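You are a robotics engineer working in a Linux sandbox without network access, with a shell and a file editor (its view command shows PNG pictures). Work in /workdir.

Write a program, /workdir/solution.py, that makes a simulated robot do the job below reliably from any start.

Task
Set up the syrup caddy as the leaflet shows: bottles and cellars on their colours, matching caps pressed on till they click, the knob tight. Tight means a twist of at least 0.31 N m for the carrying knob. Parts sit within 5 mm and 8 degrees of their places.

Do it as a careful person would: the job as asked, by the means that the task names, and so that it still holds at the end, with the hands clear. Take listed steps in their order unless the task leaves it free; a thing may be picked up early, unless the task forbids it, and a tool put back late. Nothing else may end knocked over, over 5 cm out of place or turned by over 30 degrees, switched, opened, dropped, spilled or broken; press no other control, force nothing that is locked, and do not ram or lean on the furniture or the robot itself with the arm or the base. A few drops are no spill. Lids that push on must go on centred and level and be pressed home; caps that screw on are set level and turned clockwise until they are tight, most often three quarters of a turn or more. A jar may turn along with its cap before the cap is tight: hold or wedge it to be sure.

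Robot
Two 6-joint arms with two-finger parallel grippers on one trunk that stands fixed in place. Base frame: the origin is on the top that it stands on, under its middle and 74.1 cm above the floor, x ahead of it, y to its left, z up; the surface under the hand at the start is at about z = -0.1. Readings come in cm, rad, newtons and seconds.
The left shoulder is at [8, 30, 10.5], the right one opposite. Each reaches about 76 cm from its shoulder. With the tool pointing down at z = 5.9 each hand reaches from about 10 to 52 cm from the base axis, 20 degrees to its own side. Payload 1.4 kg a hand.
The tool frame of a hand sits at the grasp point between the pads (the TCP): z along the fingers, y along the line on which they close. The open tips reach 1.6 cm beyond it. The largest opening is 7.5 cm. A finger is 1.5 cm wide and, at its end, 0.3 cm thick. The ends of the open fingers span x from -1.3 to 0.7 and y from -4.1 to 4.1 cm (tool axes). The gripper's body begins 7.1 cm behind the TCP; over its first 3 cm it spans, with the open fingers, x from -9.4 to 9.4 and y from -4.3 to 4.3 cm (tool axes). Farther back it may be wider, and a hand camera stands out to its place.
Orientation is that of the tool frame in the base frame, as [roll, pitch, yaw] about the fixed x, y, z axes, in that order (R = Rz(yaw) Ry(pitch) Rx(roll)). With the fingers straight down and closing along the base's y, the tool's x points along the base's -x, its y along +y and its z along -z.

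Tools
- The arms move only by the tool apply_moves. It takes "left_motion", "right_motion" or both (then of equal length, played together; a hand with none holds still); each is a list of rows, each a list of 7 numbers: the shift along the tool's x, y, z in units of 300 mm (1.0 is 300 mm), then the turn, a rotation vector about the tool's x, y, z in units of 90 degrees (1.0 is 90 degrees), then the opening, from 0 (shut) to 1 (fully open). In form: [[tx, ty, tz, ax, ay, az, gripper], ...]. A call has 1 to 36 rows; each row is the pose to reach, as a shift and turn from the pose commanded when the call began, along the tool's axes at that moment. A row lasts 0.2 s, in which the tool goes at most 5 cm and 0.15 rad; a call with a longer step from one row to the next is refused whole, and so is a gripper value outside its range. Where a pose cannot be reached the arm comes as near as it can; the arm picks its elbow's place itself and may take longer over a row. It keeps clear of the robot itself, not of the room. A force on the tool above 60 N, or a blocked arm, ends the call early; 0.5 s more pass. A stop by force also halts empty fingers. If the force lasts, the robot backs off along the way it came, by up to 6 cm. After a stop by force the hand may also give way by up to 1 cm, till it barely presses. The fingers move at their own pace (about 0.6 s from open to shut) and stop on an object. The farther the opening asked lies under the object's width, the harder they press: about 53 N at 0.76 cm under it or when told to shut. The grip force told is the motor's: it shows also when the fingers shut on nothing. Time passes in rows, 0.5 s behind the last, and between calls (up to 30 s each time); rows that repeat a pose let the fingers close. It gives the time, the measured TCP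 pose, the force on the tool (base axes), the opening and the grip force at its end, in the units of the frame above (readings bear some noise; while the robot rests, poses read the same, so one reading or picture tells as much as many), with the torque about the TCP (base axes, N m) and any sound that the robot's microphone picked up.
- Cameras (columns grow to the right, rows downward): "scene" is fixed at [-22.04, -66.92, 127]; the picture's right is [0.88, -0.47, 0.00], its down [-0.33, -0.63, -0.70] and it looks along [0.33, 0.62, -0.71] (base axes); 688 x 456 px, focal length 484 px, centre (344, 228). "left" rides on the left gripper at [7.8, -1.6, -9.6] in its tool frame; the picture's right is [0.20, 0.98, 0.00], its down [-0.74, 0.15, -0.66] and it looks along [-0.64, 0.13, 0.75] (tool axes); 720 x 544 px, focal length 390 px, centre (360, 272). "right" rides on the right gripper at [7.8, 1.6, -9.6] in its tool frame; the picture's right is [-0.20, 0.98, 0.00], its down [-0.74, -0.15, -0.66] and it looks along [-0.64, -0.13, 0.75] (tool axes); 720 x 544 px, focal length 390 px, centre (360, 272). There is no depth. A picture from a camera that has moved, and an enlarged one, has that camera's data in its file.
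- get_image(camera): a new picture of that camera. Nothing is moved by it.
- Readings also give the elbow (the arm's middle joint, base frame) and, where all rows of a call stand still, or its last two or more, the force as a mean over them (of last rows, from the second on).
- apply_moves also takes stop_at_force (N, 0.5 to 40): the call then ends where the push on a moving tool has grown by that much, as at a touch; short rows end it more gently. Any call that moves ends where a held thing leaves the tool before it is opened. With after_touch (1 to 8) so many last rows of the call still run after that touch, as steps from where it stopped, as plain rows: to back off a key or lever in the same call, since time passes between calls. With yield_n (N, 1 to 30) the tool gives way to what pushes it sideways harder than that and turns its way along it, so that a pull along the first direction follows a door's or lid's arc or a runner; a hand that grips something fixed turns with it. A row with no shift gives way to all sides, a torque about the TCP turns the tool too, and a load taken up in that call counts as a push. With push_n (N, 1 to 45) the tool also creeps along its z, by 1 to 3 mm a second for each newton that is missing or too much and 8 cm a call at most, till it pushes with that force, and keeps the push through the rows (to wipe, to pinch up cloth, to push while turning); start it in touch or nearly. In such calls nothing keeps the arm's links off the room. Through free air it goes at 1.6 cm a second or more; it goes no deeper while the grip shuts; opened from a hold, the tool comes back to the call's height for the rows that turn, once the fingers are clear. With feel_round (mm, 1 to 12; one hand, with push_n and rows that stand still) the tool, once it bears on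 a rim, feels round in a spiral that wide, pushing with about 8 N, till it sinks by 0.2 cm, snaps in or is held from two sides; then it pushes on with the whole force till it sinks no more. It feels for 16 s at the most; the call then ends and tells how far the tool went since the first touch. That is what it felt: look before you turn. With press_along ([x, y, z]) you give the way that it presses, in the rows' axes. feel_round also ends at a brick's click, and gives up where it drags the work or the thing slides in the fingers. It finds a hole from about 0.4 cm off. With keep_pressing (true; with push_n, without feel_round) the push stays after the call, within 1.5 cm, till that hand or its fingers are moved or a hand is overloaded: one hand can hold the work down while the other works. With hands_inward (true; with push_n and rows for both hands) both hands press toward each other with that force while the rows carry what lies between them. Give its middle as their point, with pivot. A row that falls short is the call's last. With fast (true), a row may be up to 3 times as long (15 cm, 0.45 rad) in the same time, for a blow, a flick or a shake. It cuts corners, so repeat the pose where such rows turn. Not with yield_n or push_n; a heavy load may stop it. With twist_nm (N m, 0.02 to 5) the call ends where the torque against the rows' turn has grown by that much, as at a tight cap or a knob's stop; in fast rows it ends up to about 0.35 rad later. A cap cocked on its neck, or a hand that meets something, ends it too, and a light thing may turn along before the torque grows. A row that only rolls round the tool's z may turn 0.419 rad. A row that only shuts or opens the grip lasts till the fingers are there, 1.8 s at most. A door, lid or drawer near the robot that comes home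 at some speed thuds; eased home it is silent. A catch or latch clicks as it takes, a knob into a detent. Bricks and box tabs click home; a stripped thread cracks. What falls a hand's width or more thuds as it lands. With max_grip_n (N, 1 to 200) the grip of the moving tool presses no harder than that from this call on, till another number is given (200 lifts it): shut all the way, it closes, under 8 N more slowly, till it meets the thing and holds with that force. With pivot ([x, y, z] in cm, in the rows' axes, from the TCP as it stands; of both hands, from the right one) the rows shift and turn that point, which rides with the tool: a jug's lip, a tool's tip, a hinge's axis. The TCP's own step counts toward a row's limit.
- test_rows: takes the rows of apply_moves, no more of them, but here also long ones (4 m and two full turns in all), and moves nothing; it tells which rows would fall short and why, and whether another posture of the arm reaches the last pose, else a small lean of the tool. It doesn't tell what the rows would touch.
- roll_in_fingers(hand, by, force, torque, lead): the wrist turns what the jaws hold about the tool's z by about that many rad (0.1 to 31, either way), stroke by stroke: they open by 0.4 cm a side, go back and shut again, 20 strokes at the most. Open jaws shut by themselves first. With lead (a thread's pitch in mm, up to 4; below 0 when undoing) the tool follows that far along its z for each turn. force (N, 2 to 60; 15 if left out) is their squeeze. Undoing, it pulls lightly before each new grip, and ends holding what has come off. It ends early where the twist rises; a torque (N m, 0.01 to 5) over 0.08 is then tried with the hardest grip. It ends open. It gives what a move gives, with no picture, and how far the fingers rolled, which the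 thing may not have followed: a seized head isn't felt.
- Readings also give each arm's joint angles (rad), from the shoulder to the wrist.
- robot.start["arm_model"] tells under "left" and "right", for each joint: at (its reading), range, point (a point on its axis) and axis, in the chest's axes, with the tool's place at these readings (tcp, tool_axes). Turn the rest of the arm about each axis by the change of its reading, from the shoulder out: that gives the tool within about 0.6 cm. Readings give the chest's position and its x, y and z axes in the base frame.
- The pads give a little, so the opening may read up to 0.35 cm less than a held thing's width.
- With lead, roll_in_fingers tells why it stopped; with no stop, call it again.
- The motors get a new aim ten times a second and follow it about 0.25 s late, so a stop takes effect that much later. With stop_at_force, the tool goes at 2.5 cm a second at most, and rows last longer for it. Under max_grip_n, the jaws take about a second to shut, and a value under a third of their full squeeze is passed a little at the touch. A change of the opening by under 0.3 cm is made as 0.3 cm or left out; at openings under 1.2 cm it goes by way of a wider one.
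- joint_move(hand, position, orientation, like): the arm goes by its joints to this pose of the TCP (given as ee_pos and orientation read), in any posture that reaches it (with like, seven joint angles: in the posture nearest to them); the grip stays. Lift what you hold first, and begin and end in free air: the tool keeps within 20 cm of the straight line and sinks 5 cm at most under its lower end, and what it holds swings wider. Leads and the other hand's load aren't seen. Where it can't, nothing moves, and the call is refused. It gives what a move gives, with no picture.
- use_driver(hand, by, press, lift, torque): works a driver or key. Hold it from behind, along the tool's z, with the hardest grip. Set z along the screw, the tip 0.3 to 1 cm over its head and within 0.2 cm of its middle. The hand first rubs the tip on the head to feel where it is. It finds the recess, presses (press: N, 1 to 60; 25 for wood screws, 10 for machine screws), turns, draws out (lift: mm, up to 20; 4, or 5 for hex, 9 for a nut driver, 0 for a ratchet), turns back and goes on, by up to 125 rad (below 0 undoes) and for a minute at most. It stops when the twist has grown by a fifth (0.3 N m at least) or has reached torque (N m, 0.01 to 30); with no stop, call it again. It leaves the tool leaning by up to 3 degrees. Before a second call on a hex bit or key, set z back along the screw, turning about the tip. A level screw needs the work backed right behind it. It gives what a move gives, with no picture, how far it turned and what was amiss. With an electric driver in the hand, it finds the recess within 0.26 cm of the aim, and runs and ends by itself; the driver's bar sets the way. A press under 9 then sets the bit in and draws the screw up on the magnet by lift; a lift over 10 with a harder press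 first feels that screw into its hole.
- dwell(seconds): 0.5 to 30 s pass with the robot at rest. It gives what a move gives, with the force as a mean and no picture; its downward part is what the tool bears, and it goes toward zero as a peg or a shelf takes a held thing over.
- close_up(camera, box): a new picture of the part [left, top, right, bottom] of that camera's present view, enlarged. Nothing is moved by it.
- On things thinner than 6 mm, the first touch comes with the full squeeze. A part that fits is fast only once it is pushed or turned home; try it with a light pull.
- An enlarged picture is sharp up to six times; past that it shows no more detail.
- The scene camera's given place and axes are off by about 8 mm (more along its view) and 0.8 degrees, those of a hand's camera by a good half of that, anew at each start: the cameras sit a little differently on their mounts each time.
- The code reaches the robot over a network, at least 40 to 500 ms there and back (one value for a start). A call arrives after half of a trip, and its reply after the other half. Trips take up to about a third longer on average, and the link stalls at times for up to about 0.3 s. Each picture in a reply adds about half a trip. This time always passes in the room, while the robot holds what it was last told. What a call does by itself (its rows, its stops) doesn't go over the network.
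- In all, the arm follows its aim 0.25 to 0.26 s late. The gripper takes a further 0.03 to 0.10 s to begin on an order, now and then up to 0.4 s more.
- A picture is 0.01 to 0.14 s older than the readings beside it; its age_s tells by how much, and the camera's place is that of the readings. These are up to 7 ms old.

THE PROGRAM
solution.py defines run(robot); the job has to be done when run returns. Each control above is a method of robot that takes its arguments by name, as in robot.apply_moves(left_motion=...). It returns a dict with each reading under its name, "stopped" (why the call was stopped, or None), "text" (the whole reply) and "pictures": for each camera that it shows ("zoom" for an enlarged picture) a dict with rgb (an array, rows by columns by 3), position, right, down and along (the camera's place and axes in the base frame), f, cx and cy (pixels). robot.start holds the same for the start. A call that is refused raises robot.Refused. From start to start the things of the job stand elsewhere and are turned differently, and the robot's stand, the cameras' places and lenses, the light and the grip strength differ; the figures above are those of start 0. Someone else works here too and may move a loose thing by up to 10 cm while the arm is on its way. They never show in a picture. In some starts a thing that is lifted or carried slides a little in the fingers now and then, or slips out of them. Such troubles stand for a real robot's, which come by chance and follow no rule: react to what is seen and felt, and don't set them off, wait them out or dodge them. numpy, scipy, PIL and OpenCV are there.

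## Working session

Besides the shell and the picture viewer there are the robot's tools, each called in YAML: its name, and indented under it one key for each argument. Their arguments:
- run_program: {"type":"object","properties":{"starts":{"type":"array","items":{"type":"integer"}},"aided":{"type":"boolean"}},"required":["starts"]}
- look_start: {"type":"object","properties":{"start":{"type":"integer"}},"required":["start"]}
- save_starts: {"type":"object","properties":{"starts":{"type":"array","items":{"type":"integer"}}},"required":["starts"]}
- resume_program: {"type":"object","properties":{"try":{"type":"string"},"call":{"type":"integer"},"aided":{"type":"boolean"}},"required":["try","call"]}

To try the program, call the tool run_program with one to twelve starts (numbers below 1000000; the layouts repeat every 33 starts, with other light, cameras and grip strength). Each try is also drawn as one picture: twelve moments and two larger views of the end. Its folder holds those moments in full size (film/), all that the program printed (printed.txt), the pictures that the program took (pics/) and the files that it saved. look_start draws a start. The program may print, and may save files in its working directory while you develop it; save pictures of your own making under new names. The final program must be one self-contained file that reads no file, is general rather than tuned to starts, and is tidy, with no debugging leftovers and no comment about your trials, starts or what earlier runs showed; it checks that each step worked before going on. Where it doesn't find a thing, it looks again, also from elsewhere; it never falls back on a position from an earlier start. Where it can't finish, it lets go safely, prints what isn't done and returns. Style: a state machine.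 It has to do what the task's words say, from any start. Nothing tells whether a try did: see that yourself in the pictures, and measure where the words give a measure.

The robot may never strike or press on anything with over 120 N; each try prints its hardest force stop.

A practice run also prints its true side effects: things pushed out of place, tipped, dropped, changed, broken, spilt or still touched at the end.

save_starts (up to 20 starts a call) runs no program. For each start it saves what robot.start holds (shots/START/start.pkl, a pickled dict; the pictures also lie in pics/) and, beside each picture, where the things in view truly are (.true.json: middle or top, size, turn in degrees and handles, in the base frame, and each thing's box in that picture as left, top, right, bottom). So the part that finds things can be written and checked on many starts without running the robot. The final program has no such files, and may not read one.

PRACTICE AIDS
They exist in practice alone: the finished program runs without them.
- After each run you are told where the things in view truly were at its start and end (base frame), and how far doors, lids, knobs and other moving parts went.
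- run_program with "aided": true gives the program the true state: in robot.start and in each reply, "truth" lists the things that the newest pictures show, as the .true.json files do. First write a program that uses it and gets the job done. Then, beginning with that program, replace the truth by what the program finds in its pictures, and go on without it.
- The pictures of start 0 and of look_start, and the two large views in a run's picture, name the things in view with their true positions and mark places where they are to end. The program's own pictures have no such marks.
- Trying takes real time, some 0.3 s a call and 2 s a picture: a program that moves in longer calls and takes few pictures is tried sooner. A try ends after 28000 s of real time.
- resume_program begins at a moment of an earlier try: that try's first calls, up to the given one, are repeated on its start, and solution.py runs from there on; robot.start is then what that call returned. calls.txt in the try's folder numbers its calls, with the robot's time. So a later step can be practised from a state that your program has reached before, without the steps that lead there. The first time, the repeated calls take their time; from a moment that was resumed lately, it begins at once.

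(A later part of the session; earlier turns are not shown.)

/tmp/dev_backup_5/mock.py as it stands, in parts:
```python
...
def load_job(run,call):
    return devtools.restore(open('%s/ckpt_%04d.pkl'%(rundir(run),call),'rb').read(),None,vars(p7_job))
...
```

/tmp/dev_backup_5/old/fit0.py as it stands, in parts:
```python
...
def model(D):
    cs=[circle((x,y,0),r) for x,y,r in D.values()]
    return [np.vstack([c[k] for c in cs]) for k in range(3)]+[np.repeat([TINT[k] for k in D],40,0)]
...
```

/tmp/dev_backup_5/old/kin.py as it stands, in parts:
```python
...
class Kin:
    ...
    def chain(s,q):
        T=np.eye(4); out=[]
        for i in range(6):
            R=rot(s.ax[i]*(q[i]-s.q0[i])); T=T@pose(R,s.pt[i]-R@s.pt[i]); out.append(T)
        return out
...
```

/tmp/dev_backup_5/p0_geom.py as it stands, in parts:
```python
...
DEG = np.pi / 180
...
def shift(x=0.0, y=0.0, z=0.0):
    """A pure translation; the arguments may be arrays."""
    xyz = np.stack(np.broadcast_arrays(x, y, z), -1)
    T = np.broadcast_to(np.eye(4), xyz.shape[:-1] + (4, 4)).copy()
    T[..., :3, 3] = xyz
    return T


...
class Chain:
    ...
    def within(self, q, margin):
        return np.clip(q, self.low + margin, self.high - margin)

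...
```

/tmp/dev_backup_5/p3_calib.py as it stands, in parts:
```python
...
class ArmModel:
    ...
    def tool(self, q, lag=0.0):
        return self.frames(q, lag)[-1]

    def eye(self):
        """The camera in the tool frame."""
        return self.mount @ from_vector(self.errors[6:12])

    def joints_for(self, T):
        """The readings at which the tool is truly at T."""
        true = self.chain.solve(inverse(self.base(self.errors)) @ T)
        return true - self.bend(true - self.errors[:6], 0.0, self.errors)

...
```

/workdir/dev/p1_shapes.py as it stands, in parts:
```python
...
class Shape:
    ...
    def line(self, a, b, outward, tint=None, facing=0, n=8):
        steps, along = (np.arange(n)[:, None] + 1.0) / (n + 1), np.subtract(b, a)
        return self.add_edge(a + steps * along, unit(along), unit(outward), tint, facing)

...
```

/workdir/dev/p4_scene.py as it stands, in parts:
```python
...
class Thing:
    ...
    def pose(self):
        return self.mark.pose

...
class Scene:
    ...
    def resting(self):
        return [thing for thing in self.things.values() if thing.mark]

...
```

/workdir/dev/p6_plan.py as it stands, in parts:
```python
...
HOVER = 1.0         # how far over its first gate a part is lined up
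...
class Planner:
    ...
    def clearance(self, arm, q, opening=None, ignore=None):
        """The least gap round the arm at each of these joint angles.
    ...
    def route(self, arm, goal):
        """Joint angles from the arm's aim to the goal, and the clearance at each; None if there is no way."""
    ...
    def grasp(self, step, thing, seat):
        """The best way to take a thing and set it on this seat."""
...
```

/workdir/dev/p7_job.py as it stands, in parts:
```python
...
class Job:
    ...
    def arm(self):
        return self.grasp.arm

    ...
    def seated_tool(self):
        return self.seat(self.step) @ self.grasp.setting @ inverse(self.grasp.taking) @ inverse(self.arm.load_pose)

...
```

```bash
cd /workdir/dev; cat p7*.py; cat devtools.py
```

```text
from p6_plan import *  # DEV


# ----------------------------------------------------------------- the job

class Job:
    """A state machine: each state is a method that returns the next state."""

    GRIP, HARDEST = 30.0, 200.0     # limits of the grip, N
    PATIENCE = 9                    # setbacks that one part may cause
    TABLE = np.array([(x, y, 4.5) for x in np.arange(10, 60, 3) for y in np.arange(-60, 57, 3)])

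    def __init__(self, robot):
        self.robot, self.scene = robot, Scene(robot.start)
        self.arms = [Arm(robot, hand, self.scene.calibration.models[hand]) for hand in HANDS]
        self.planner = Planner(self.scene, self.arms, robot.start)
        self.calibrated = []                    # the arms whose errors are known
        self.shots = []                         # shots of the table that have yet to be searched
        self.step, self.grasp = None, None
        self.spot = None                        # where the part in hand can be set down
        self.target = None                      # the tool's pose with that part seated
        self.idle_twists = [0.08]               # what the twist reads while the knob turns freely
        self.setbacks = collections.Counter()

    def work(self, state):
        while state:
            checkpoint(self, state.__name__)  # DEV
            if STOP in (state.__name__, self.step and self.step.name): return  # DEV
            try:
                state = state()
            except (Trouble, self.robot.Refused) as trouble:
                print("%s: %s" % (state.__name__, trouble))
                trace("TROUBLE", state.__name__, trouble, self.step and true_of(self.step.name))  # DEV
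                self.setbacks[self.step] += 1
                if self.grasp and not isinstance(trouble, Moved):
                    self.planner.failed[self.step.name].append(self.grasp)
                state = self.recover if self.setbacks[self.step] < self.PATIENCE + 3 else self.report

    @property
    def thing(self):
        return self.scene.things[self.step.name]

    @property
    def arm(self):
        return self.grasp.arm

    def seat(self, step):
        return self.scene.things[step.mate].pose @ step.seat

    def undone(self):
        things = self.scene.things
        return [step for step in STEPS if not things[step.name].placed or step.finish and not things[step.name].fastened]

    def take_turn(self, arm):
        """Give the room to this arm."""
        for other in self.arms:
            if other is not arm or arm.astray:
                self.planner.park(other)
        return arm

    # ----- finding things

    def begin(self):
        """Raise the hands over all that stands on the table, and draw them back."""
        for arm in self.arms:
            raised = shift(*arm.chain.foot) @ turn(2, arm.aim[0]) @ shift(25, 0, 23) @ hand_turn(0, 25 * DEG)
            posture = arm.chain.solve(raised)
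            arm.move([posture, posture * (0, 1, 1, 1, 1, 1)], 4.0)
            arm.restate_aim()
            self.planner.park(arm)
        return self.calibrate

    def scan(self, arm, centre, width, shots):
        """One more shot of the table round a point, of the part that the shots have shown least."""
        weights = np.exp(-0.5 * (((self.TABLE[:, :2] - centre) / width) ** 2).sum(1))
        for shot in shots:
            weights *= 1 - 0.6 * self.planner.sight(arm, shot.camera()[None], self.TABLE, 27)[0]
        wanted = weights > 0.02 * weights.max()
        return self.planner.look(self.take_turn(arm), self.TABLE[wanted], weights[wanted], 27, shots[-3:])

    def view(self, arm, things, distance, earlier):
        """A shot of these things, from another side than the earlier shots."""
        points = np.vstack([apply(thing.pose, np.vstack(thing.shape.edges)[::3, :3]) for thing in things])
        return self.planner.look(self.take_turn(arm), points, np.ones(len(points)), distance, earlier)

    def calibrate(self):
        """An arm finds the caddy's base and views it from several sides, which shows the arm's errors."""
        caddy, arm = self.scene.caddy, self.arms[len(self.calibrated)]
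        shots, sighted = [], 0
        while sighted < 5:
            if len(shots) > 14:
                raise Trouble("the caddy's base was not found")
            if caddy.mark and (sighted == len(shots) or len(shots) % 2):
                shots.append(self.view(arm, [caddy], 26, shots))
            else:
                shots.append(self.scan(arm, caddy.pose[:2, 3] if caddy.mark else (30, 0), (8, 11), shots))
            sighted += self.scene.sight_caddy(shots[-1])
        tray = []
        for _ in range(5):
            tray.append(self.scan(arm, caddy.pose[:2, 3] + (7, 25 * np.sign(arm.chain.foot[1])), (10, 8), tray))
        self.shots += shots + tray
        self.calibrated.append(arm)
        return self.survey if self.calibrated == self.arms else self.calibrate

    def look_round(self, centre, width):
        """Three more shots round a point, by the nearest empty hand."""
        arm = min(self.arms, key=lambda arm: np.linalg.norm(arm.chain.foot[:2] - centre) + 45 * bool(arm.load))
        for _ in range(3):
            self.shots.append(self.scan(arm, centre, width, self.shots))
            self.scene.observe(self.shots[-1])

    def haunt(self, thing, afield):
        """Where to look for a thing: where it was last, or else where the others of its tray have stood."""
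        if thing.last_seen is not None and not afield:
            return tuple(thing.last_seen[:2, 3])
        company = [other.pose[:2, 3] for other in self.scene.resting() if other.rim == thing.rim]
        return tuple(np.mean(self.planner.footprints.get(thing.rim) or company or [self.scene.caddy.pose[:2, 3]], 0))

    def search(self):
        """Search the shots for all that is not known; look again, and farther afield, for the rest."""
        scene = self.scene
        for shot in self.shots:
            if not shot.sightings:
                scene.observe(shot)
        for radius, width in ((0, 6), (14, 9), (20, 13), (30, 20), (30, None)):
            if self.shots and scene.adrift:
                scene.find_assembly(self.shots)
            if self.shots:
                scene.search_table(scene.missing(), self.shots)
            for thing in scene.missing():
                if thing.last_seen is not None or radius >= 20:
                    scene.find_toppled(thing, self.shots, self.haunt(thing, False), radius)
            centres = {self.haunt(thing, radius == 20) for thing in scene.missing()}
            centres |= {tuple(scene.caddy.pose[:2, 3])} if scene.adrift else set()
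            if not centres or width is None:
                break
            for centre in centres:
                self.look_round(centre, width)
        self.shots = []
        for thing in scene.things.values():  # DEV
            if thing.last_seen is not None or not self.step: trace("  at", thing.name, thing.mark and np.r_[thing.pose[:3, 3], yaw_of(thing.pose) / DEG], true_of(thing.name))  # DEV
        self.planner.fence()
        if scene.adrift:
            raise Trouble("the caddy was not found again")

    def survey(self):
        self.search()
        return self.line_up if self.grasp and self.arm.load else self.next_step

    # ----- moving a part to its seat

    def next_step(self):
        """Keep to the leaflet's order; among parts of one kind, take the one that has caused the least trouble."""
        kinds = itertools.groupby(self.undone(), key=lambda step: step.name.split()[-1])
        self.step, self.grasp = next((min(steps, key=self.setbacks.__getitem__) for _, steps in kinds), None), None
        return self.pick if self.step else self.finish

    def holds(self):
        return -0.4 < self.arm.width() - self.grasp.width < 0.1 and self.arm.width() > 0.12

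    def aim_at_part(self):
        """Look at the part to be taken; gives its pose."""
        shot = self.arm.shoot()
        fits = self.scene.observe(shot)
        trace("hover", self.thing in fits and (fits[self.thing].seen, float(fits[self.thing].quality)), small_vector(shot.slip))  # DEV
        if not self.scene.review(fits, self.thing):
            raise Moved("things are not where they were")
        return shot.correction() @ self.thing.pose

    def pick(self):
        """Look at the part from above, take it and lift it."""
        thing = self.thing
        if not thing.mark:
            raise Trouble("the %s was not found" % thing.name)
        grasp = self.grasp = self.planner.plan(self.step, thing)
        trace("grasp", grasp.note, grasp.relay is not None and grasp.relay[:2, 3])  # DEV
        arm = self.take_turn(grasp.arm)
        arm.opening = grasp.width + SLACK
        T = thing.pose @ grasp.taking
        heights = np.linspace(max(grasp.clear, 13 - T[2, 3]), grasp.clear, 8)
        postures = arm.model.joints_for(shift(z=heights) @ T)
        k = np.argmax(np.r_[arm.model.room(postures[:-1]) > 0.03, True])
        self.planner.travel(arm, postures[k])
        pose, height = self.aim_at_part(), heights[k]
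        if height > grasp.clear + 1.5:
            arm.move(arm.line(pose @ grasp.taking, height, grasp.clear), 1.5)
            pose, height = self.aim_at_part(), grasp.clear
        T = pose @ grasp.taking
        arm.move(arm.line(T, height, 0), 1.5)
        arm.settle(T, PAD, 0.2, 2)
        arm.news = ""
        arm.grip(grasp.width, self.GRIP)
        trace("gripped", arm.width(), grasp.width, arm.reply[arm.hand + "_grasp_force"], arm.miss(T, PAD))  # DEV
        if not self.holds():
            thing.lose(pose)
            raise Trouble("the fingers did not get the %s" % thing.name)
        if thing.placed:
            self.target = shift(z=self.seat(self.step)[2, 3] - thing.pose[2, 3]) @ T
            return self.fastening()
        thing.mark, thing.held = None, True
        arm.load, arm.load_pose = thing, inverse(arm.tool()) @ pose
        self.spot = pose if grasp.relay is None else grasp.relay @ grasp.setting @ inverse(grasp.taking)
        stop = self.planner.rise(arm, 11, 2.0)
        if stop:
            raise Trouble(stop)
        return self.line_up if grasp.relay is None else self.set_down

    def aim_at_seat(self):
        """Look at the part in the fingers and at its seat; gives the tool's pose with the part seated."""
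        arm, thing = self.arm, self.thing
        shot = arm.shoot()
        fit = self.scene.find_load(shot, thing, arm.load_pose)
        if not self.holds() or fit and fit.quality < 0.25:
            raise Trouble("the %s does not sit in the fingers as it should" % thing.name)
        if fit:
            arm.load_pose = arm.model.eye() @ fit.pose
        in_view = inverse(arm.model.eye()) @ arm.load_pose
        if not self.scene.review(self.scene.follow(shot, [(thing.shape, in_view, 0.1)])):
            raise Moved("the caddy is not where it was")
        arm.load_pose = arm.model.eye() @ in_view
        return shot.correction() @ self.seated_tool()

    def seated_tool(self):
        return self.seat(self.step) @ self.grasp.setting @ inverse(self.grasp.taking) @ inverse(self.arm.load_pose)

    def line_up(self):
        """Carry the part over its seat and bring it in line by sight."""
        arm, hover = self.arm, shift(z=self.step.mouth + HOVER)
        self.take_turn(arm)
        self.planner.travel(arm, arm.model.joints_for(hover @ self.seated_tool()))
        self.target = self.aim_at_seat()
        arm.settle(hover @ self.target, arm.load_pose[:3, 3], 0.1, 2)
        self.target = self.aim_at_seat()
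        return self.insert

    def dab(self, seated, point):
        """Dab the part down lightly, along a spiral if need be, till this point of it has passed the gate.

        Gives the shift on the level at which it did, and by how much the joints trail their aim there."""
        arm, step = self.arm, self.step
        for k in range(8 + 6 * min(self.setbacks[step], 3)):
            aside = shift(*0.8 * step.play * np.sqrt(k) * np.array([np.cos(2.4 * k), np.sin(2.4 * k)]))
            T = aside @ seated
            arm.settle(shift(z=step.gate + 0.35) @ T, point, step.play / 2, 3)
            before = arm.miss(seated, point)  # DEV
            lag = arm.lag()
            arm.move(arm.line(T, step.gate + 0.35, step.gate - 0.6) + lag, 0.25)
            trace("peck", k, aside[:2, 3], before - UP * step.gate, arm.miss(seated, point) - UP * step.gate, arm.force())  # DEV
            if arm.miss(T, point)[2] < step.gate - 0.3:
                return aside, lag
        raise Trouble("the %s does not go in" % step.name)

    def corner_first(self):
        """Put one corner of the sign into the slot, slide it to the slot's end and stand the sign upright there."""
        arm, step = self.arm, self.step

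        def leaning(side, lean, inward):
            corner = self.target @ arm.load_pose @ shift(x=side * self.thing.shape.high[0])
            return corner @ shift(x=-side * inward) @ turn(1, side * lean) @ inverse(corner) @ self.target

        def ease(side):
            q = arm.line(leaning(side, SIGN_LEAN, 0.0), step.gate + 1, step.gate - 0.6)
            return min(self.planner.clearance(arm, q, self.grasp.width).min(), 20 * arm.model.room(q).min())

        side = max((-1, 1), key=ease)
        trace("corner", side, ease(1), ease(-1))  # DEV
        aside, lag = self.dab(leaning(side, SIGN_LEAN, 0.5), apply(arm.load_pose, (side * self.thing.shape.high[0], 0, 0)))
        poses = leaning(side, SIGN_LEAN * np.array([1, 0.5, 0, 0]), np.array([-0.45, -0.45, -0.45, 0]))
        arm.move(arm.model.joints_for(shift(z=step.gate - 0.6) @ aside @ poses) + lag, 0.4)
        trace("stood", arm.miss(self.target, arm.load_pose[:3, 3]) - UP * step.gate, arm.force())  # DEV
        return aside, lag

    def insert(self):
        """Get the part through its gate and lower it."""
        arm, step, foot = self.arm, self.step, self.arm.load_pose[:3, 3]
        aside, lag = self.corner_first() if step.name == "sign" else self.dab(self.target, foot)
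        self.target = aside @ self.target
        arm.move(arm.line(self.target, step.gate - 0.6, self.grasp.slide) + lag, 0.8)
        trace("down", self.grasp.slide, arm.miss(self.target, foot), arm.force())  # DEV
        height = max(arm.miss(self.target, foot)[2], 0.0)
        if height > min(self.grasp.slide + 1.8, step.gate - 0.6) and not step.finish:
            raise Trouble("the %s jams on its way in" % step.name)
        self.thing.rests_at(shift(z=height * bool(step.finish)) @ self.seat(step), 0.1, 1.5, (0.1, 0.7))
        self.thing.placed, self.thing.fastened, arm.load = True, False, None
        return self.fastening()

    def fastening(self):
        return {"screw": self.screw, "press": self.press, None: self.release}[self.step.finish]

    def arc(self, start, end, height):
        """The joint angles that turn the knob clockwise between two angles, so far over its seat."""
        axis = shift(*apply(self.target, PAD))
        turns = turn(2, -np.linspace(start, end, 9))
        return self.arm.model.joints_for(shift(z=height) @ axis @ turns @ inverse(axis) @ self.target)

    def slacken(self, height):
        """Stop twisting and pressing the knob; gives the angle that the hand has got to."""
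        angle = -yaw_of(self.arm.tool() @ inverse(self.target))
        self.arm.move(self.arc(angle, angle, height), 1.0)
        return angle

    def centre_on_knob(self):
        """The caddy may creep while the knob is turned: keep the axis of the strokes on the knob."""
        shot, knob = self.arm.shoot(), self.thing
        fit = self.scene.match(shot, knob, knob.pose, spread((0.5, 0.5, 0.15), 0.7), 1.0)
        if fit and fit.quality > Scene.GOOD:
            place = apply(shot.camera() @ fit.pose @ self.grasp.taking, PAD)[:2]
            trace("centre", fit.seen, float(fit.quality), place - apply(self.target, PAD)[:2], place - apply(self.arm.tool(), PAD)[:2], (shot.camera() @ fit.pose - knob.pose)[2, 3], true_of("caddy"))  # DEV
            self.target = shift(*place - apply(self.target, PAD)[:2]) @ self.target
            self.scene.unsettle(motion=shift(*place - knob.pose[:2, 3]))
        else: trace("centre failed", fit and (fit.seen, fit.quality))  # DEV

    def regrip(self, angle, height, look=True):
        """Let go of the knob, turn the hand back from this angle and take hold again with the hardest grip."""
        self.arm.open(self.grasp.width + SLACK)
        self.arm.move(self.arc(angle, 0, height), 4.0)
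        if look:
            self.centre_on_knob()
            self.arm.move(self.arc(0, 0, height), 1.0)
        self.arm.grip(self.grasp.width, self.HARDEST)
        if not self.holds():
            self.scene.adrift = True
            raise Trouble("the fingers did not get the knob")

    def twist(self):
        """The twist on the knob, without what the joints' friction adds to it."""
        return self.arm.twist() - np.median(self.idle_twists)

    def screw(self):
        """Run the knob down its thread, stroke by stroke, and feel for the moment when it bears on the spacer."""
        arm, knob = self.arm, self.thing
        height = knob.pose[2, 3] - self.seat(self.step)[2, 3]
        arm.grip(self.grasp.width, self.HARDEST)
        for stroke in range(48):
            angles, push = (np.linspace(0, STROKE, 2), 2.0) if height > 0.22 else (np.linspace(0, STROKE, 5), 5.0)
            for start, end in zip(angles, angles[1:]):
                arm.move(arm.pressing(self.arc(start, end, height), push), 3.5)
                trace("stroke", self.twist() < 0.17, height, arm.miss(self.target, PAD), arm.twist(), arm.force(), arm.width())  # DEV
                if self.twist() > 0.17:
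                    self.regrip(self.slacken(height), height)
                    return self.tighten
                self.idle_twists.append(arm.twist())
            height = max(height - THREAD_PITCH * STROKE / (2 * np.pi), 0.0)
            knob.rests_at(shift(z=height) @ self.seat(self.step), 0.1, 1.5, (0.1, 0.7))
            self.regrip(STROKE, height, look=stroke % 3 == 0)
        raise Trouble("the knob does not get tight")

    def wrench(self, height, push):
        """Turn the knob on in small steps, pressing it down so hard; gives the twist that it took."""
        arm, twists, angles = self.arm, [0.0], np.linspace(0, STROKE, 21)
        for start, end in zip(angles, angles[1:]):
            arm.move(arm.pressing(self.arc(start, end, height), push), 0.5)
            twists.append(self.twist())
            trace("tighten", end / DEG, twists[-1], arm.miss(self.target, PAD), arm.force(), arm.lag()[3:] / DEG, arm.width())  # DEV
            stalls = len(twists) > 6 and sum(twists[-3:]) < sum(twists[-6:-3]) + 0.15
            slides = arm.miss(self.target, PAD)[2] < height - 0.6 - 0.022 * push
            if np.mean(twists[-2:]) > TIGHT + 0.18 or stalls or slides:
                break
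        return np.convolve(twists, (0.5, 0.5)).max()

    def tighten(self):
        """Tighten the knob. If the caddy turns along with it, press the caddy harder onto the table."""
        height, best = self.thing.pose[2, 3] - self.seat(self.step)[2, 3], 0.0
        for push in (13, 25, 37, 3):
            best = max(best, self.wrench(height, push))
            angle = self.slacken(height)
            if best > TIGHT + 0.15:
                break
            self.regrip(angle, height)
            if best < 0.12:
                return self.screw
        self.scene.adrift = True
        if best < TIGHT + 0.07:
            raise Trouble("the knob took only %.2f N m" % best)
        print("The knob is tight: %.2f N m." % best)
        self.thing.fastened = True
        return self.release

    def bear_down(self, T):
        """Press straight down at this pose, harder and harder; True once the cap has clicked."""
        arm, posture = self.arm, self.arm.model.joints_for(T)
        for force in (12, 20, 27, 34, 42, 49):
            stop = arm.play(arm.rows(arm.pressing([posture], force), 0.5))
            trace("press", force, arm.miss(T, PAD), small_vector(arm.tool() @ inverse(T))[3:] / DEG, arm.force(), arm.width())  # DEV
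            if arm.clicked():
                break
            if stop:
                raise Trouble(stop)
        arm.play(arm.rows([posture], 1.0))
        return arm.clicked()

    def press(self):
        """Press the cap home as it is held or, if the pads slide, with the fingertips on its top."""
        arm, cap = self.arm, self.thing
        arm.grip(self.grasp.width, self.HARDEST)
        cap.fastened = self.bear_down(self.target)
        if not cap.fastened:
            on_top = shift(z=1.75 - apply(self.grasp.taking, PAD)[2]) @ self.target @ shift(z=PAD[2] - FINGER[0][0])
            arm.open(self.grasp.width + SLACK)
            arm.move(arm.line(on_top, 0.8, 0.8), 1.0)
            arm.open(2.2)
            arm.settle(shift(z=0.3) @ on_top, PAD, 0.1, 2)
            cap.fastened = self.bear_down(on_top)
            self.planner.rise(arm, 0.8)
        if not cap.fastened:
            cap.placed = self.setbacks[self.step] % 2 == 0  # by turns: press it again, or take it off and start anew
            raise Trouble("the %s did not click" % cap.name)
        cap.rests_at(self.seat(self.step), 0.1, 1.5, (0.1, 0.7))
        return self.release

    def let_go(self):
        arm = self.arm
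        arm.open(self.grasp.width + SLACK)
        over_post = np.linalg.norm((arm.tool() - self.scene.caddy.pose)[:2, 3]) < 2.5
        self.planner.rise(arm, max(self.grasp.clear, POST_TOP + 4.5 - arm.tool()[2, 3] if over_post else 0))

    def release(self):
        self.let_go()
        self.scene.unsettle()
        if self.scene.adrift:
            self.search()
        return self.check

    def check(self):
        """See that the part sits on its seat, from another side if need be."""
        thing, shots, qualities = self.thing, [self.arm.shoot()], []
        while True:
            fits = self.scene.follow(shots[-1])
            offset = inverse(self.seat(self.step)) @ thing.pose
            trace("check", thing in fits and (fits[thing].seen, float(fits[thing].quality)), offset[:3, 3], lean_of(offset) / DEG, true_of(thing.name), true_of("caddy"))  # DEV
            if not self.scene.review(fits):
                raise Moved("the caddy is not where it was")
            qualities += [fits[thing].quality] if thing in fits else []
            shown = max(qualities, default=0.4) > (Scene.GOOD if len(shots) < 4 else 0.35)
            if shown and np.linalg.norm(offset[:3, 3]) < 0.45 and lean_of(offset) < 7 * DEG:
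                return self.next_step
            if len(shots) == 4:
                thing.lose(thing.pose)
                raise Trouble("the %s is not on its seat" % thing.name)
            shots.append(self.view(self.arm, [thing], 16, shots))

    # ----- setbacks and the end

    def set_down(self):
        """Stand the part in the fingers on a free spot."""
        arm, thing = self.take_turn(self.arm), self.thing
        T = self.spot @ inverse(arm.load_pose)
        self.planner.travel(arm, arm.line(T, 3, 0)[0])
        arm.move(arm.line(T, 3, -0.2), 0.6)
        thing.rests_at(self.spot if self.grasp.relay is None else self.grasp.relay, 0.5, 3, (0.15, 1.0))
        self.let_go()
        return self.next_step if self.setbacks[self.step] < self.PATIENCE else self.finish

    def recover(self):
        """Get the hand clear, see whether it still holds its part, and go on from there."""
        weary = self.setbacks[self.step] >= self.PATIENCE
        if self.grasp:
            arm = self.arm
            if arm.load and (arm.dropped() or not self.holds()):
                arm.load.lose(arm.tool() @ arm.load_pose)
                arm.load = None
            if arm.load:
                self.planner.rise(arm, max(POST_TOP + 4.5 - (arm.tool() @ arm.load_pose)[2, 3], 1.0))
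            else:
                self.let_go()
                self.grasp = None
        if self.grasp and (weary or self.setbacks[self.step] % 3 == 0):
            return self.set_down
        if weary:
            return self.finish
        self.scene.adrift |= bool(self.grasp) and self.setbacks[self.step] % 3 == 2
        return self.survey if self.calibrated == self.arms else self.calibrate

    def finish(self):
        """Take the hands away."""
        self.grasp = None
        for arm in self.arms:
            self.planner.park(arm)
        return self.report

    def report(self):
        for step in self.undone():
            state = "is not fastened" if self.scene.things[step.name].placed else "is not in its place"
            print("Not done: the %s %s." % (step.name, state))
        if not self.undone():
            print("The caddy is set up.")


def run(robot):
    job = Job(robot)
    job.work(job.begin)
# development aids (not part of the final program)
import pickle, time as _time, builtins, io, base64, zlib, copy, sys, os
import numpy as np, cv2
np.set_printoptions(precision=2, suppress=True, linewidth=220)
_LOG=[]; _T0=_time.time(); _STATE={'t':0,'calls':0,'n':0,'truth':{},'file':None,'live':False}
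def _fmt(a):
    if isinstance(a,(float,np.floating)): return '%.2f'%a
    return str(a)
def trace(*a):
    line='[%d|%.0f|%.0f] '%(_STATE['calls'],_STATE['t'],_time.process_time())+' '.join(map(_fmt,a))
    if _STATE['live']:
        with open('trace.txt','a') as f: f.write(line+'\n')
    else: print(line)
def heard(arm):
    r=arm.reply; _STATE['t']=r['t']
    extra=[l for l in r['text'].split('\n') if l.strip() and not l.startswith(('left_','right_','chest','t:','stops so far','left joints allow','right joints allow'))]
    if extra: trace('   heard',extra)
def keep(arm,picture):
    _STATE['n']+=1
    d=dict(hand=arm.hand,aim=arm.aim,width=arm.width(),pic=dict(picture,rgb=cv2.imencode('.png',picture['rgb'])[1]),truth=copy.deepcopy(_STATE['truth']),
           load=arm.load and arm.load.name,load_pose=arm.load_pose,errors=arm.model.errors.copy(),mount=arm.model.mount)
    pickle.dump(d,open('shot_%03d.pkl'%_STATE['n'],'wb')); trace('shot',_STATE['n'],arm.hand)
NAMES={'caddy':'syrup caddy base','yellow bottle':'maple syrup bottle','red bottle':'cherry syrup bottle','blue bottle':'blueberry syrup bottle','green bottle':'apple syrup bottle',
 'white cellar':'small salt cellar','black cellar':'small pepper cellar','guide plate':'guide plate','short spacer':'short spacer','long spacer':'long spacer','sign':'hotcake sign','knob':'carrying knob',
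 **{c+' cap':c+' pour cap' for c in('yellow','red','blue','green')}}
def true_of(name):
    t=_STATE['truth'].get(NAMES[name])
    if not t: return None
    p=np.array(t['centre'][:2]+[t['foot_top_z'][0]],float)
    if name=='caddy':
        a=np.radians(t['yaw']); p[:2]-=0.8*np.array([-np.sin(a),np.cos(a)])
    return np.r_[p,t['yaw'],t['tilt']]
class Counting:
    def __init__(self,robot):
        self._r=robot; self.start=robot.start; self.Refused=robot.Refused; _STATE['live']=True; self._note(robot.start)
    def _note(self,r):
        for t in r.get('truth') or []:
            if 'size' in t: _STATE['truth'][t['name']]=t
    def __getattr__(self,name):
        if name.startswith('_'): raise AttributeError(name)
        def call(**kw):
            _STATE['calls']+=1; r=getattr(self._r,name)(**kw); self._note(r); return r
        return call
class _Pickler(pickle.Pickler):
    def persistent_id(self,o):
        if isinstance(o,Counting): return ('robot',)
        if isinstance(o,type) and _G.get(o.__name__) is o and o.__module__==_G['Job'].__module__: return ('class',o.__name__)
        if type(o).__name__=='View': return ('view',o.f,tuple(o.centre))
        if type(o).__name__=='Step': return ('step',o.name)
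        if type(o).__name__=='Shape': return ('shape',self.shapes[id(o)])
def checkpoint(job,label):
    b=io.BytesIO(); p=_Pickler(b); p.shapes={id(t.shape):n for n,t in job.scene.things.items()}
    for arm in job.arms: arm.reply={k:v for k,v in arm.reply.items() if k!='pictures'}
    if label=='next_step':
        for s in job.scene.calibration.shots: s.view=None
    p.dump((job,label,dict(_STATE))); open('ckpt_%04d.pkl'%_STATE['calls'],'wb').write(b.getvalue()); trace('=====',label,job.step and job.step.name)
    if label in('survey','report'):
        import resource; trace('memory',resource.getrusage(0).ru_maxrss/1024)
def restore(data,robot,g):
    class R: start=None
    shapes={t.name:t.shape for t in g['make_things']()}
    class U(pickle.Unpickler):
        def persistent_load(self,i):
            if i[0]=='robot': return robot
            if i[0]=='class': return g[i[1]]
            if i[0]=='view': return g['View'](dict(rgb=np.zeros((544,720,3),np.uint8),f=i[1],cx=i[2][0]+.5,cy=i[2][1]+.5))
            if i[0]=='step': return next(s for s in g['STEPS'] if s.name==i[1])
            return shapes[i[1]]
    job,label,state=U(io.BytesIO(data)).load(); state.pop('live'); _STATE.update(state)
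    job.planner.__dict__.setdefault('barred',{a:[] for a in job.arms})
    if not hasattr(job.planner,'yard'):
        import collections; job.planner.yard=None
        if not hasattr(job.planner,'stands'): job.planner.stands=collections.defaultdict(list); job.planner.trays={}
        if job.planner.footprints: job.planner.fence()
    return job,label
_G=globals()
for _n in('trace','heard','keep','true_of','checkpoint'): setattr(builtins,_n,globals()[_n])
```

```bash
cd /workdir/dev; cp -r /workdir/dev /tmp/dev_backup_6; ls ../runs/035_start78/ckpt_03*; grep -n "=====" ../runs/035_start78/trace.txt | sed -n 30,60p; python build.py dev "stop=green bottle" resume 35:78 383
```

```text
../runs/035_start78/ckpt_0383.pkl
../runs/035_start78/ckpt_0393.pkl
../runs/035_start78/ckpt_0395.pkl
../runs/035_start78/ckpt_0398.pkl
212:[136|366|58] ===== pick long spacer
223:[145|386|59] ===== line_up long spacer
234:[150|395|60] ===== insert long spacer
240:[155|406|60] ===== release long spacer
241:[157|410|60] ===== check long spacer
246:[158|410|61] ===== next_step long spacer
247:[158|410|61] ===== pick knob
258:[168|434|62] ===== line_up knob
269:[173|443|63] ===== insert knob
275:[178|454|63] ===== screw knob
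368:[383|904|65] ===== tighten knob
379:[393|924|65] ===== recover knob
380:[395|927|65] ===== survey knob
382:[395|927|65] ===== next_step knob
383:[395|927|65] ===== pick knob
389:[398|937|66] ===== recover knob
390:[400|941|66] ===== survey knob
397:[407|962|74] ===== next_step knob
398:[407|962|74] ===== pick knob
405:[411|979|75] ===== screw knob
409:[419|992|75] ===== tighten knob
418:[427|1006|75] ===== recover knob
419:[429|1010|75] ===== survey knob
421:[429|1010|75] ===== next_step knob
422:[429|1010|75] ===== pick knob
428:[432|1020|76] ===== recover knob
429:[434|1023|76] ===== survey knob
436:[441|1044|83] ===== next_step knob
437:[441|1044|83] ===== pick knob
445:[447|1068|84] ===== screw knob
451:[457|1085|84] ===== tighten knob
try 035_start78 call 383
2365 lines
```

resume_program:
  try: "035_start78"
  call: 383
  aided: true

```text
start 78: the program ran to its end; ended at 998 s after 34 calls; force stops 0; side effects: none; picture: runs/036_start78/film.png
truly, at the start (base frame, cm): syrup caddy base middle [30.6, 4.5, 7.2], turned -90.0 degrees; maple syrup bottle middle [48.2, 21.4, 5.1], turned -92.0 degrees; cherry syrup bottle middle [48.7, 35.4, 5.1], turned -92.0 degrees; blueberry syrup bottle middle [48.5, 28.4, 5.1], turned -92.0 degrees; small salt cellar middle [31.0, 31.1, 4.0], turned -76.0 degrees; guide plate middle [44.6, -20.5, 2.8], turned -92.0 degrees; short spacer middle [28.9, -14.1, 1.6], turned -176.0 degrees; long spacer middle [26.6, -18.3, 3.4], turned -17.0 degrees; hotcake sign middle [27.2, -24.5, 4.1], turned -92.0 degrees; yellow pour cap middle [36.7, 35.8, 2.0], turned -92.0 degrees; red pour cap middle [34.9, 22.6, 2.0], turned 39.0 degrees; blue pour cap middle [36.5, 28.8, 2.0], turned -92.0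 degrees; green pour cap middle [42.3, 24.6, 2.0], turned -92.0 degrees; carrying knob middle [33.1, -26.7, 2.3], turned -92.0 degrees; grey drying tray middle [39.5, 28.7, 0.5], turned -92.0 degrees; brown drying tray middle [37.8, -20.3, 0.7], turned -92.0 degrees
truly, at the end (base frame, cm): syrup caddy base middle [31.3, 2.4, 7.2], turned -121.0 degrees; maple syrup bottle middle [48.2, 21.4, 5.1], turned -92.0 degrees; cherry syrup bottle middle [48.7, 35.4, 5.1], turned -92.0 degrees; blueberry syrup bottle middle [48.5, 28.4, 5.1], turned -92.0 degrees; apple syrup bottle middle [28.0, 24.8, 5.1], turned -137.0 degrees; small salt cellar middle [27.3, 4.8, 4.8], turned 94.0 degrees; small pepper cellar middle [34.1, 0.6, 4.8], turned 57.0 degrees; guide plate middle [30.6, 2.9, 5.3], turned -122.0 degrees; long spacer middle [30.6, 2.8, 10.0], turned -70.0 degrees; hotcake sign middle [27.2, -24.6, 4.1], turned -92.0 degrees; yellow pour cap middle [36.7, 35.8, 2.0], turned -92.0 degrees; red pour cap middle [34.9, 22.6, 2.0], turned 39.0 degrees; blue pour cap middle [36.5, 28.8, 2.0], turned -92.0 degrees; green pour cap middle [42.3, 24.6, 2.0], turned -92.0 degrees; carrying knob middle [30.6, 2.9, 15.0], turned -64.0 degrees; red napkin middle [35.0, 55.9, 1.3], its own corners [[31.4, 58.8, 0.0], [27.2, 50.3, 1.2], [32.6, 41.6, 0.1], [46.8, 63.2, 0.0]], 37% lying open
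The knob is tight: 0.51 N m.
```

```bash
cd /workdir/dev; cut -c1-200 ../runs/036_start78/trace.txt
```

```text
[383|904|1] ===== tighten knob
[384|908|1] tighten 3.00 0.20 [-0.15 -0.06 -0.19] [ 1.9  0.6 13.9] [3.87 0.98 2.06] 3.50
[385|910|1] tighten 6.00 0.28 [-0.11 -0.09 -0.21] [ 0.1  1.4 11.8] [3.86 1.16 2.68] 3.50
[386|912|1] tighten 9.00 0.28 [-0.16 -0.01 -0.21] [ 0.2  0.8 13.2] [3.96 1.17 2.88] 3.50
[387|914|1] tighten 12.00 0.33 [-0.06 -0.09 -0.22] [ 0.2  0.  11.9] [3.81 1.22 2.98] 3.50
[388|915|1] tighten 15.00 0.43 [-0.24 -0.02 -0.22] [ 0.  -0.6 12.4] [3.89 1.07 2.88] 3.50
[389|917|1] tighten 18.00 0.45 [-0.17 -0.14 -0.24] [-0.8 -0.3 10.6] [3.78 1.11 3.21] 3.50
[390|919|1] tighten 21.00 0.35 [-0.08 -0.14 -0.22] [-0.1  0.5 12.3] [4.01 0.99 3.06] 3.50
[391|921|1] tighten 24.00 0.34 [-0.12 -0.08 -0.23] [-0.5  0.8 11.1] [3.81 0.89 3.01] 3.50
[395|927|1] shot 64 right
[395|927|1] centre 100 0.90 [ 0.03 -0.04] [ 0.16 -0.17] -0.03 [  30.6     2.79   -0.1  -119.      0.  ]
[398|937|1] tighten 3.00 0.34 [-0.41 -0.19 -0.68] [ 3.5  1.1 24.4] [6.74 1.59 2.79] 3.45
[399|939|1] tighten 6.00 0.51 [-0.42 -0.18 -0.68] [ 0.9  1.4 24.5] [7.04 1.82 3.68] 3.45
[400|940|1] tighten 9.00 0.51 [-0.39 -0.17 -0.69] [ 0.4  1.  23.7] [6.89 1.76 3.96] 3.45
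[401|944|1] ===== release knob
[406|956|2] shot 65 left
[408|963|2] shot 66 left
[411|975|3] shot 67 left
[411|975|8] find caddy [(0.8, [30.7, 2.9])]
[411|975|8] assembly [30.67  2.86] -120.97 [  30.61    2.81   -0.1  -121.      0.  ]
[411|975|8] ===== check knob
[412|975|8] shot 68 right
[412|975|8] follow None None
[412|975|8] check False [ 0.03 -0.03  0.  ] 0.37 [ 30.6   2.9  13.  -64.    0. ] [  30.61    2.81   -0.1  -121.      0.  ]
[412|975|8] review [] 0 0
[417|997|9] shot 69 right
[417|997|9] follow (299, 0.93, array([-0.  , -0.01,  0.04,  0.08,  0.09,  0.04])) (298, 0.95, array([-0.  , -0.01,  0.05,  0.08,  0.12,  0.05]))
[417|997|9] check (99, 0.797979797979798) [ 0.02 -0.03  0.  ] 0.25 [ 30.6   2.9  13.  -64.    0. ] [  30.61    2.81   -0.1  -121.      0.  ]
[417|997|9] review [] 288 0.84
[417|997|9] ===== next_step knob
[417|997|9] ===== pick green bottle
```

```bash
cd /workdir/dev; cat /tmp/o/pl.py; cat env.sh; cat mock.py | head -40; grep -n "TROUBLE\|=====" ../runs/035_start51/trace.txt | sed -n '/red bottle/,+6p' | head -40
```

```text
from mock import *
import sys
job,_=load_job(sys.argv[1],int(sys.argv[2])); P=job.planner; t=job.scene.things[sys.argv[3]]; st=next(s for s in STEPS if s.name==t.name)
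if t.name=="sign" and not P.stands[t.rim]: P.stands[t.rim]=[shift(x,y,.4) for x,y in ((30.1,-24.4),(33.6,-29.6),(30.8,-40.5))]
print([s[:3,3] for s in P.free_spots(t)],P.bare[-1:],t.pose)
g0=Planner.grasp
def g(self,step,thing,seat):
    t0=time.time(); r=g0(self,step,thing,seat); print(thing.pose[:3,3],thing.pose[:3,2],'->',seat[:3,3],seat[:3,2],getattr(r,'note',None),'%.1fs'%(time.time()-t0)); return r
Planner.grasp=g
try: print(P.plan(st,t).note)
except Trouble as e: print(e)
cd /tmp/o; export OMP_NUM_THREADS=1 OPENBLAS_NUM_THREADS=1 PYTHONPATH=/workdir/dev:$PYTHONPATH
"""Offline helpers: a kinematic stand-in for the robot, and loading of saved shots."""
import devtools,builtins,pickle,glob,time
builtins.STOP='-'
from p7_job import *
import p7_job
from common import *
from devtools import NAMES
builtins.checkpoint=lambda job,label: None
class Mock:
    class Refused(Exception): pass
    def __init__(s,n):
        s.start=start(n); s.cmd={h:read_pose(s.start,h) for h in HANDS}; s.r={k:v for k,v in s.start.items() if k!='pictures'}; s.r['text']=''; s.rows=0; s.calls=0
        s.mount={h:inverse(s.cmd[h])@camera_pose(s.start['pictures'][h]) for h in HANDS}; s.held={h:0 for h in HANDS}
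    def reply(s):
        for h in HANDS:
            s.r[h+'_ee_pos']=s.cmd[h][:3,3].tolist(); s.r[h+'_orientation']=Rotation.from_matrix(s.cmd[h][:3,:3]).as_euler('xyz').tolist()
        s.calls+=1; s.r['t']=s.rows*.2+s.calls*.65; return dict(s.r)
    def apply_moves(s,**kw):
        for h in HANDS:
            if h+'_motion' in kw:
                R=np.array(kw[h+'_motion']); assert 1<=len(R)<=36; T=s.cmd[h]@from_vector(R[:,:6]*Arm.ROW_UNITS); A=np.concatenate([s.cmd[h][None],T]); D=to_vector(inverse(A[:-1])@A[1:])
                assert np.linalg.norm(D[:,:3],axis=1).max()<5 and np.linalg.norm(D[:,3:],axis=1).max()<.15,(np.linalg.norm(D[:,3:],axis=1).max())
                s.cmd[h]=T[-1]; s.rows+=len(R); s.r[h+'_gripper_width']=max(R[-1,6]*7.5,s.held[h])
        return s.reply()
    def joint_move(s,hand,position,orientation,like): 
        s.cmd[hand]=read_pose({hand+'_ee_pos':position,hand+'_orientation':orientation},hand); return s.reply()
    def get_image(s,camera):
        C=s.cmd[camera]@s.mount[camera]
        return {'pictures':{camera:dict(s.start['pictures'][camera],position=C[:3,3],right=C[:3,0],down=C[:3,1],along=C[:3,2])}}
def oracle(job,n):
    devtools._STATE['truth']=truth(n)
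    for name,t in job.scene.things.items():
        p=true_of(name)
        if p is not None: t.rests_at(shift(p[0],p[1],t.rest)@turn(2,p[3]*DEG),.1,1)
def rundir(run):
    a,_,b=str(run).partition(':'); return glob.glob('/workdir/runs/%03d_start%s'%(int(a),b or '*'))[0]
def load_job(run,call):
    return devtools.restore(open('%s/ckpt_%04d.pkl'%(rundir(run),call),'rb').read(),None,vars(p7_job))
def load_raw(run,n):
    d=pickle.load(open('%s/shot_%03d.pkl'%(rundir(run),n),'rb')); d['pic']['rgb']=cv2.imdecode(d['pic']['rgb'],1); return d
512:[488|1074|211] ===== pick red bottle
520:[494|1086|213] ===== line_up red bottle
521:[494|1086|217] TROUBLE line_up there is no free way for the right arm [  47.5    2.7    4.7 -105.     1. ]
522:[494|1086|217] ===== recover red bottle
523:[495|1092|217] ===== survey red bottle
526:[495|1092|217] ===== line_up red bottle
527:[495|1092|221] TROUBLE line_up there is no free way for the right arm [  47.5    2.7    4.7 -105.     1. ]
528:[495|1092|221] ===== recover red bottle
529:[496|1097|221] ===== survey red bottle
537:[505|1126|231] ===== line_up red bottle
549:[511|1147|233] ===== insert red bottle
555:[516|1156|233] ===== release red bottle
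556:[518|1159|233] ===== check red bottle
561:[519|1159|234] ===== next_step red bottle
```

```bash
cd /workdir/dev; . env.sh; cat > /tmp/o/rr.py <<'E'
from mock import *
import sys
job,_=load_job('35:51',494); P=job.planner; arm=job.arm
hover=shift(z=job.step.mouth+HOVER)
goal=arm.model.joints_for(hover@job.seated_tool())
print(job.grasp.note)
print(arm.aim/DEG,goal/DEG, arm.model.tool(arm.aim)[:3,3], arm.model.tool(goal)[:3,3], P.clearance(arm,np.array([arm.aim,goal])))
print(arm.chain.low/DEG,arm.chain.high/DEG)
for t in job.scene.resting(): print(t.name,t.pose[:3,3])
for s in range(10):
    P.random=np.random.default_rng(s); t0=time.time(); r=P.route(arm,goal); print(s, r is not None and (len(r[0]), r[1].min()), '%.1f'%(time.time()-t0))
E
python rr.py
```

```text
right rank 1 score -1.16 tilt 28 take -0.01 set -0.32 slide 0.0
[37.88 46.85 34.2  69.2  -2.    0.93] [ -8.58 -45.37 125.85  84.56 -25.84 -56.8 ] [47.21  2.75 14.92] [ 16.61 -27.78  15.12] [4. 1.]
[-137.51  -88.     25.21  -88.    -88.   -118.  ] [137.51 118.   175.    88.    88.   118.  ]
caddy [ 22.15 -22.94   1.19]
guide plate [ 22.21 -23.     3.78]
red cap [32.99 -8.15  0.39]
yellow cap [36.18  5.56  0.37]
green cap [39.55 -6.58  0.36]
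blue cap [34.59 -1.31  0.38]
yellow bottle [ 44.79 -10.89   0.4 ]
green bottle [ 22.5  -29.77   1.17]
blue bottle [ 27.38 -18.76   1.19]
knob [ 22.24 -23.01  13.12]
sign [ 14.95 -50.85   0.38]
short spacer [ 22.33 -22.94   1.23]
long spacer [ 22.21 -23.01   7.04]
black cellar [ 25.82 -24.36   1.25]
white cellar [ 18.6  -21.33   1.28]
0 False 3.7
1 False 3.3
2 False 3.6
3 False 3.7
4 False 3.6
5 False 3.7
6 False 3.7
7 False 3.7
8 False 3.8
9 False 3.6
```

```bash
cd /workdir/dev; . env.sh; cat > /tmp/o/rr2.py <<'E'
from mock import *
import sys
job,_=load_job('35:51',494); P=job.planner; arm=job.arm
hover=shift(z=job.step.mouth+HOVER)
goal=arm.model.joints_for(hover@job.seated_tool())
L=arm.line(arm.model.tool(goal),0,19)
for q,c,c2 in zip(L,P.clearance(arm,L),P.clearance(arm,arm.chain.within(L,.08))): print(q/DEG,c,c2,arm.model.tool(arm.chain.within(q,.08))[:3,3])
for j in range(6):
  for s in (-1,1):
    Q=goal+np.outer(np.arange(0,12)*3*DEG*s,np.eye(6)[j]); print(j,s,P.clearance(arm,Q))
job,_=load_job('35:51',505); P=job.planner; arm=job.arm
goal=arm.model.joints_for(hover@job.seated_tool())
print(arm.aim/DEG,goal/DEG,P.clearance(arm,np.array([arm.aim,goal])))
for s in range(5):
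    P.random=np.random.default_rng(s); t0=time.time(); r=P.route(arm,goal); print(s, r is not None and (len(r[0]), r[1].min()), '%.1f'%(time.time()-t0))
    if r: print(np.c_[r[0]/DEG,r[1]][::3])
E
python rr2.py
```

```text
[ -8.58 -45.37 125.85  84.57 -25.84 -56.8 ] 1.0011680062929655 0.8277915595001542 [ 17.08 -27.85  15.2 ]
[ -8.56 -44.46 123.32  86.17 -25.84 -56.77] 1.4716465671807963 -0.06951701307719738 [ 17.74 -27.94  16.28]
[ -8.53 -43.5  120.76  87.78 -25.83 -56.74] 1.479923307257872 -0.9125808581228667 [ 18.39 -28.04  17.37]
[ -8.5  -42.5  118.15  89.39 -25.83 -56.71] 1.4881957668655144 -0.6055256721336352 [ 19.04 -28.13  18.48]
[ -8.48 -41.46 115.49  91.01 -25.82 -56.68] 1.789503585655594 -0.7108484451429398 [ 19.68 -28.22  19.61]
[ -8.45 -40.38 112.79  92.64 -25.81 -56.66] 2.30702317423039 0.12979595187824877 [ 20.33 -28.31  20.76]
[ -8.43 -39.26 110.02  94.28 -25.81 -56.63] 2.32633269445117 1.0320178998877756 [ 20.98 -28.4   21.94]
[ -8.4  -38.09 107.19  95.94 -25.8  -56.6 ] 2.334642962779042 1.2905005883579959 [ 21.62 -28.49  23.13]
[ -8.37 -36.88 104.3   97.63 -25.79 -56.57] 2.342948665023491 1.7787562879274232 [ 22.27 -28.58  24.35]
[ -8.35 -35.61 101.33  99.34 -25.79 -56.55] 2.66840271850713 2.4432423054992296 [ 22.93 -28.67  25.59]
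[ -8.32 -34.3   98.28 101.09 -25.78 -56.52] 2.6689261877566515 3.233823448293387 [ 23.58 -28.76  26.85]
[ -8.3  -32.93  95.13 102.88 -25.78 -56.49] 2.6694600409533558 4.0 [ 24.24 -28.85  28.15]
[ -8.27 -31.5   91.88 104.71 -25.77 -56.46] 2.6700036998728423 4.0 [ 24.91 -28.93  29.47]
[ -8.25 -30.    88.51 106.59 -25.76 -56.44] 2.6705565570541325 4.0 [ 25.58 -29.02  30.83]
[ -8.22 -28.43  85.01 108.54 -25.76 -56.41] 3.294800839134258 4.0 [ 26.27 -29.12  32.22]
[ -8.2  -26.77  81.34 110.56 -25.75 -56.38] 3.9619103693590803 4.0 [ 26.96 -29.21  33.66]
[ -8.17 -25.02  77.49 112.67 -25.75 -56.36] 4.0 4.0 [ 27.66 -29.3   35.14]
[ -8.15 -23.14  73.41 114.89 -25.74 -56.33] 4.0 4.0 [ 28.38 -29.39  36.68]
[ -8.12 -21.13  69.07 117.25 -25.73 -56.3 ] 4.0 4.0 [ 29.12 -29.49  38.29]
[ -8.1  -18.93  64.37 119.78 -25.73 -56.28] 4.0 4.0 [ 29.88 -29.59  39.97]
[ -8.07 -16.51  59.22 122.53 -25.72 -56.25] 4.0 4.0 [ 30.68 -29.69  41.76]
0 -1 [1.   1.   0.9  0.62 0.65 0.65 0.73 0.85 1.02 1.03 1.04 1.04]
0 1 [1.   0.99 0.98 0.95 0.71 0.41 0.24 0.23 0.22 0.39 0.69 0.88]
1 -1 [1.   1.23 1.   0.81 0.64 0.51 0.71 0.98 1.12 1.11 1.13 1.18]
1 1 [ 1.    0.45 -0.08 -0.2  -0.19 -0.18 -0.16 -0.18 -0.06 -0.22 -0.57 -0.7 ]
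2 -1 [ 1.    0.33 -0.4  -0.61  0.61  0.9   1.08  1.36  2.05  3.4   4.    4.  ]
2 1 [  1.    -0.11   0.11  -0.35  -1.71  -3.12  -3.79  -4.95  -5.78  -6.96  -8.54 -10.08]
3 -1 [ 1.   -0.21 -1.59 -1.84 -1.85 -1.33  0.11  1.29  2.51  3.76  4.    4.  ]
3 1 [ 1.    0.71  0.51 -0.39 -1.45 -2.34 -2.61 -2.41 -2.19 -2.   -1.69 -1.83]
4 -1 [ 1.    0.96 -0.32 -0.65 -0.46 -0.32 -0.63 -0.01  0.29  0.12  0.03  0.02]
4 1 [1.   0.72 0.51 0.36 0.29 1.23 2.29 2.5  2.83 3.27 3.82 3.47]
5 -1 [ 1.    0.95  0.58  0.14 -0.3  -0.73 -1.15 -1.53 -1.83 -2.08 -1.98 -1.93]
5 1 [ 1.    0.95  0.9   0.87  0.85  0.73  0.28 -0.12 -0.48 -0.78 -1.   -1.14]
[-50.   -25.17  99.93  80.24  -0.    -0.  ] [ -7.32 -45.67 125.89  84.17 -25.26 -55.69] [4. 1.]
0 (34, np.float64(1.0006786590397088)) 1.1
[[-48.54 -25.07 100.92  79.84  -1.05  -1.29   4.  ]
 [-44.15 -24.76 103.9   78.64  -4.18  -5.17   4.  ]
 [-39.76 -24.45 106.87  77.43  -7.32  -9.04   4.  ]
 [-35.7  -28.32 109.57  78.33  -8.37 -13.8    4.  ]
 [-31.64 -32.18 112.27  79.23  -9.41 -18.57   3.11]
 [-27.58 -36.04 114.96  80.13 -10.45 -23.33   2.19]
 [-23.52 -39.9  117.66  81.02 -11.49 -28.09   1.81]
 [-19.46 -43.77 120.35  81.92 -12.54 -32.85   1.73]
 [-15.41 -47.63 123.05  82.82 -13.58 -37.62   1.8 ]
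 [-11.93 -49.56 125.    83.52 -15.84 -42.92   1.41]
 [ -9.62 -47.61 125.44  83.84 -20.55 -49.31   1.15]
 [ -7.32 -45.67 125.89  84.17 -25.26 -55.69   1.  ]]
1 (37, np.float64(1.0006786590397088)) 3.2
[[-48.49 -26.16 100.22  81.04   0.5    0.01   4.  ]
 [-43.98 -29.11 101.09  83.42   2.01   0.03   4.  ]
 [-38.88 -27.38 101.17  83.42   0.48  -2.37   4.  ]
 [-33.52 -27.93 102.29  83.42  -2.27  -5.62   4.  ]
 [-29.63 -30.17 104.38  83.42  -5.28  -9.77   4.  ]
 [-28.93 -33.52 107.37  83.42  -7.59 -14.84   3.48]
 [-24.09 -34.95 109.8   83.42  -6.75 -19.77   3.29]
 [-19.25 -36.37 112.23  83.42  -5.91 -24.69   2.96]
 [-17.33 -38.82 116.43  83.42 -11.55 -28.53   1.38]
 [-15.41 -41.26 120.63  83.42 -17.18 -32.36   1.13]
 [-12.26 -43.52 123.32  83.42 -20.9  -38.49   1.42]
 [ -8.49 -45.69 125.25  83.42 -23.67 -45.76   1.17]
 [ -7.32 -45.67 125.89  84.17 -25.26 -55.69   1.  ]]
2 (43, np.float64(1.0006786590397088)) 2.1
[[-48.09 -25.9  100.47  79.89   0.08   1.05   4.  ]
 [-42.36 -28.06 102.08  78.81   0.31   4.19   4.  ]
 [-36.53 -29.23 103.04  80.54  -1.08  -0.71   4.  ]
 [-30.92 -29.89 104.3   81.63  -2.83  -5.71   4.  ]
 [-25.75 -29.56 106.16  81.41  -5.29 -10.91   3.22]
 [-22.84 -31.78 108.62  82.17  -7.46 -17.49   2.38]
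 [-21.06 -35.27 111.37  83.42  -9.48 -24.75   2.08]
 [-16.77 -39.53 114.01  83.42  -9.03 -27.35   1.93]
 [-12.48 -43.79 116.65  83.42  -8.59 -29.94   1.77]
 [ -8.19 -48.05 119.29  83.42  -8.14 -32.54   1.72]
 [ -3.9  -52.31 121.93  83.42  -7.69 -35.13   1.86]
 [ -1.81 -52.33 123.91  83.42 -10.62 -39.8    1.49]
 [ -1.81 -50.27 125.13  83.42 -15.88 -45.23   1.28]
 [ -3.82 -48.26 125.5   83.42 -22.41 -50.09   1.37]
 [ -7.32 -45.67 125.89  84.17 -25.26 -55.69   1.  ]]
3 False 3.7
4 False 3.8
```

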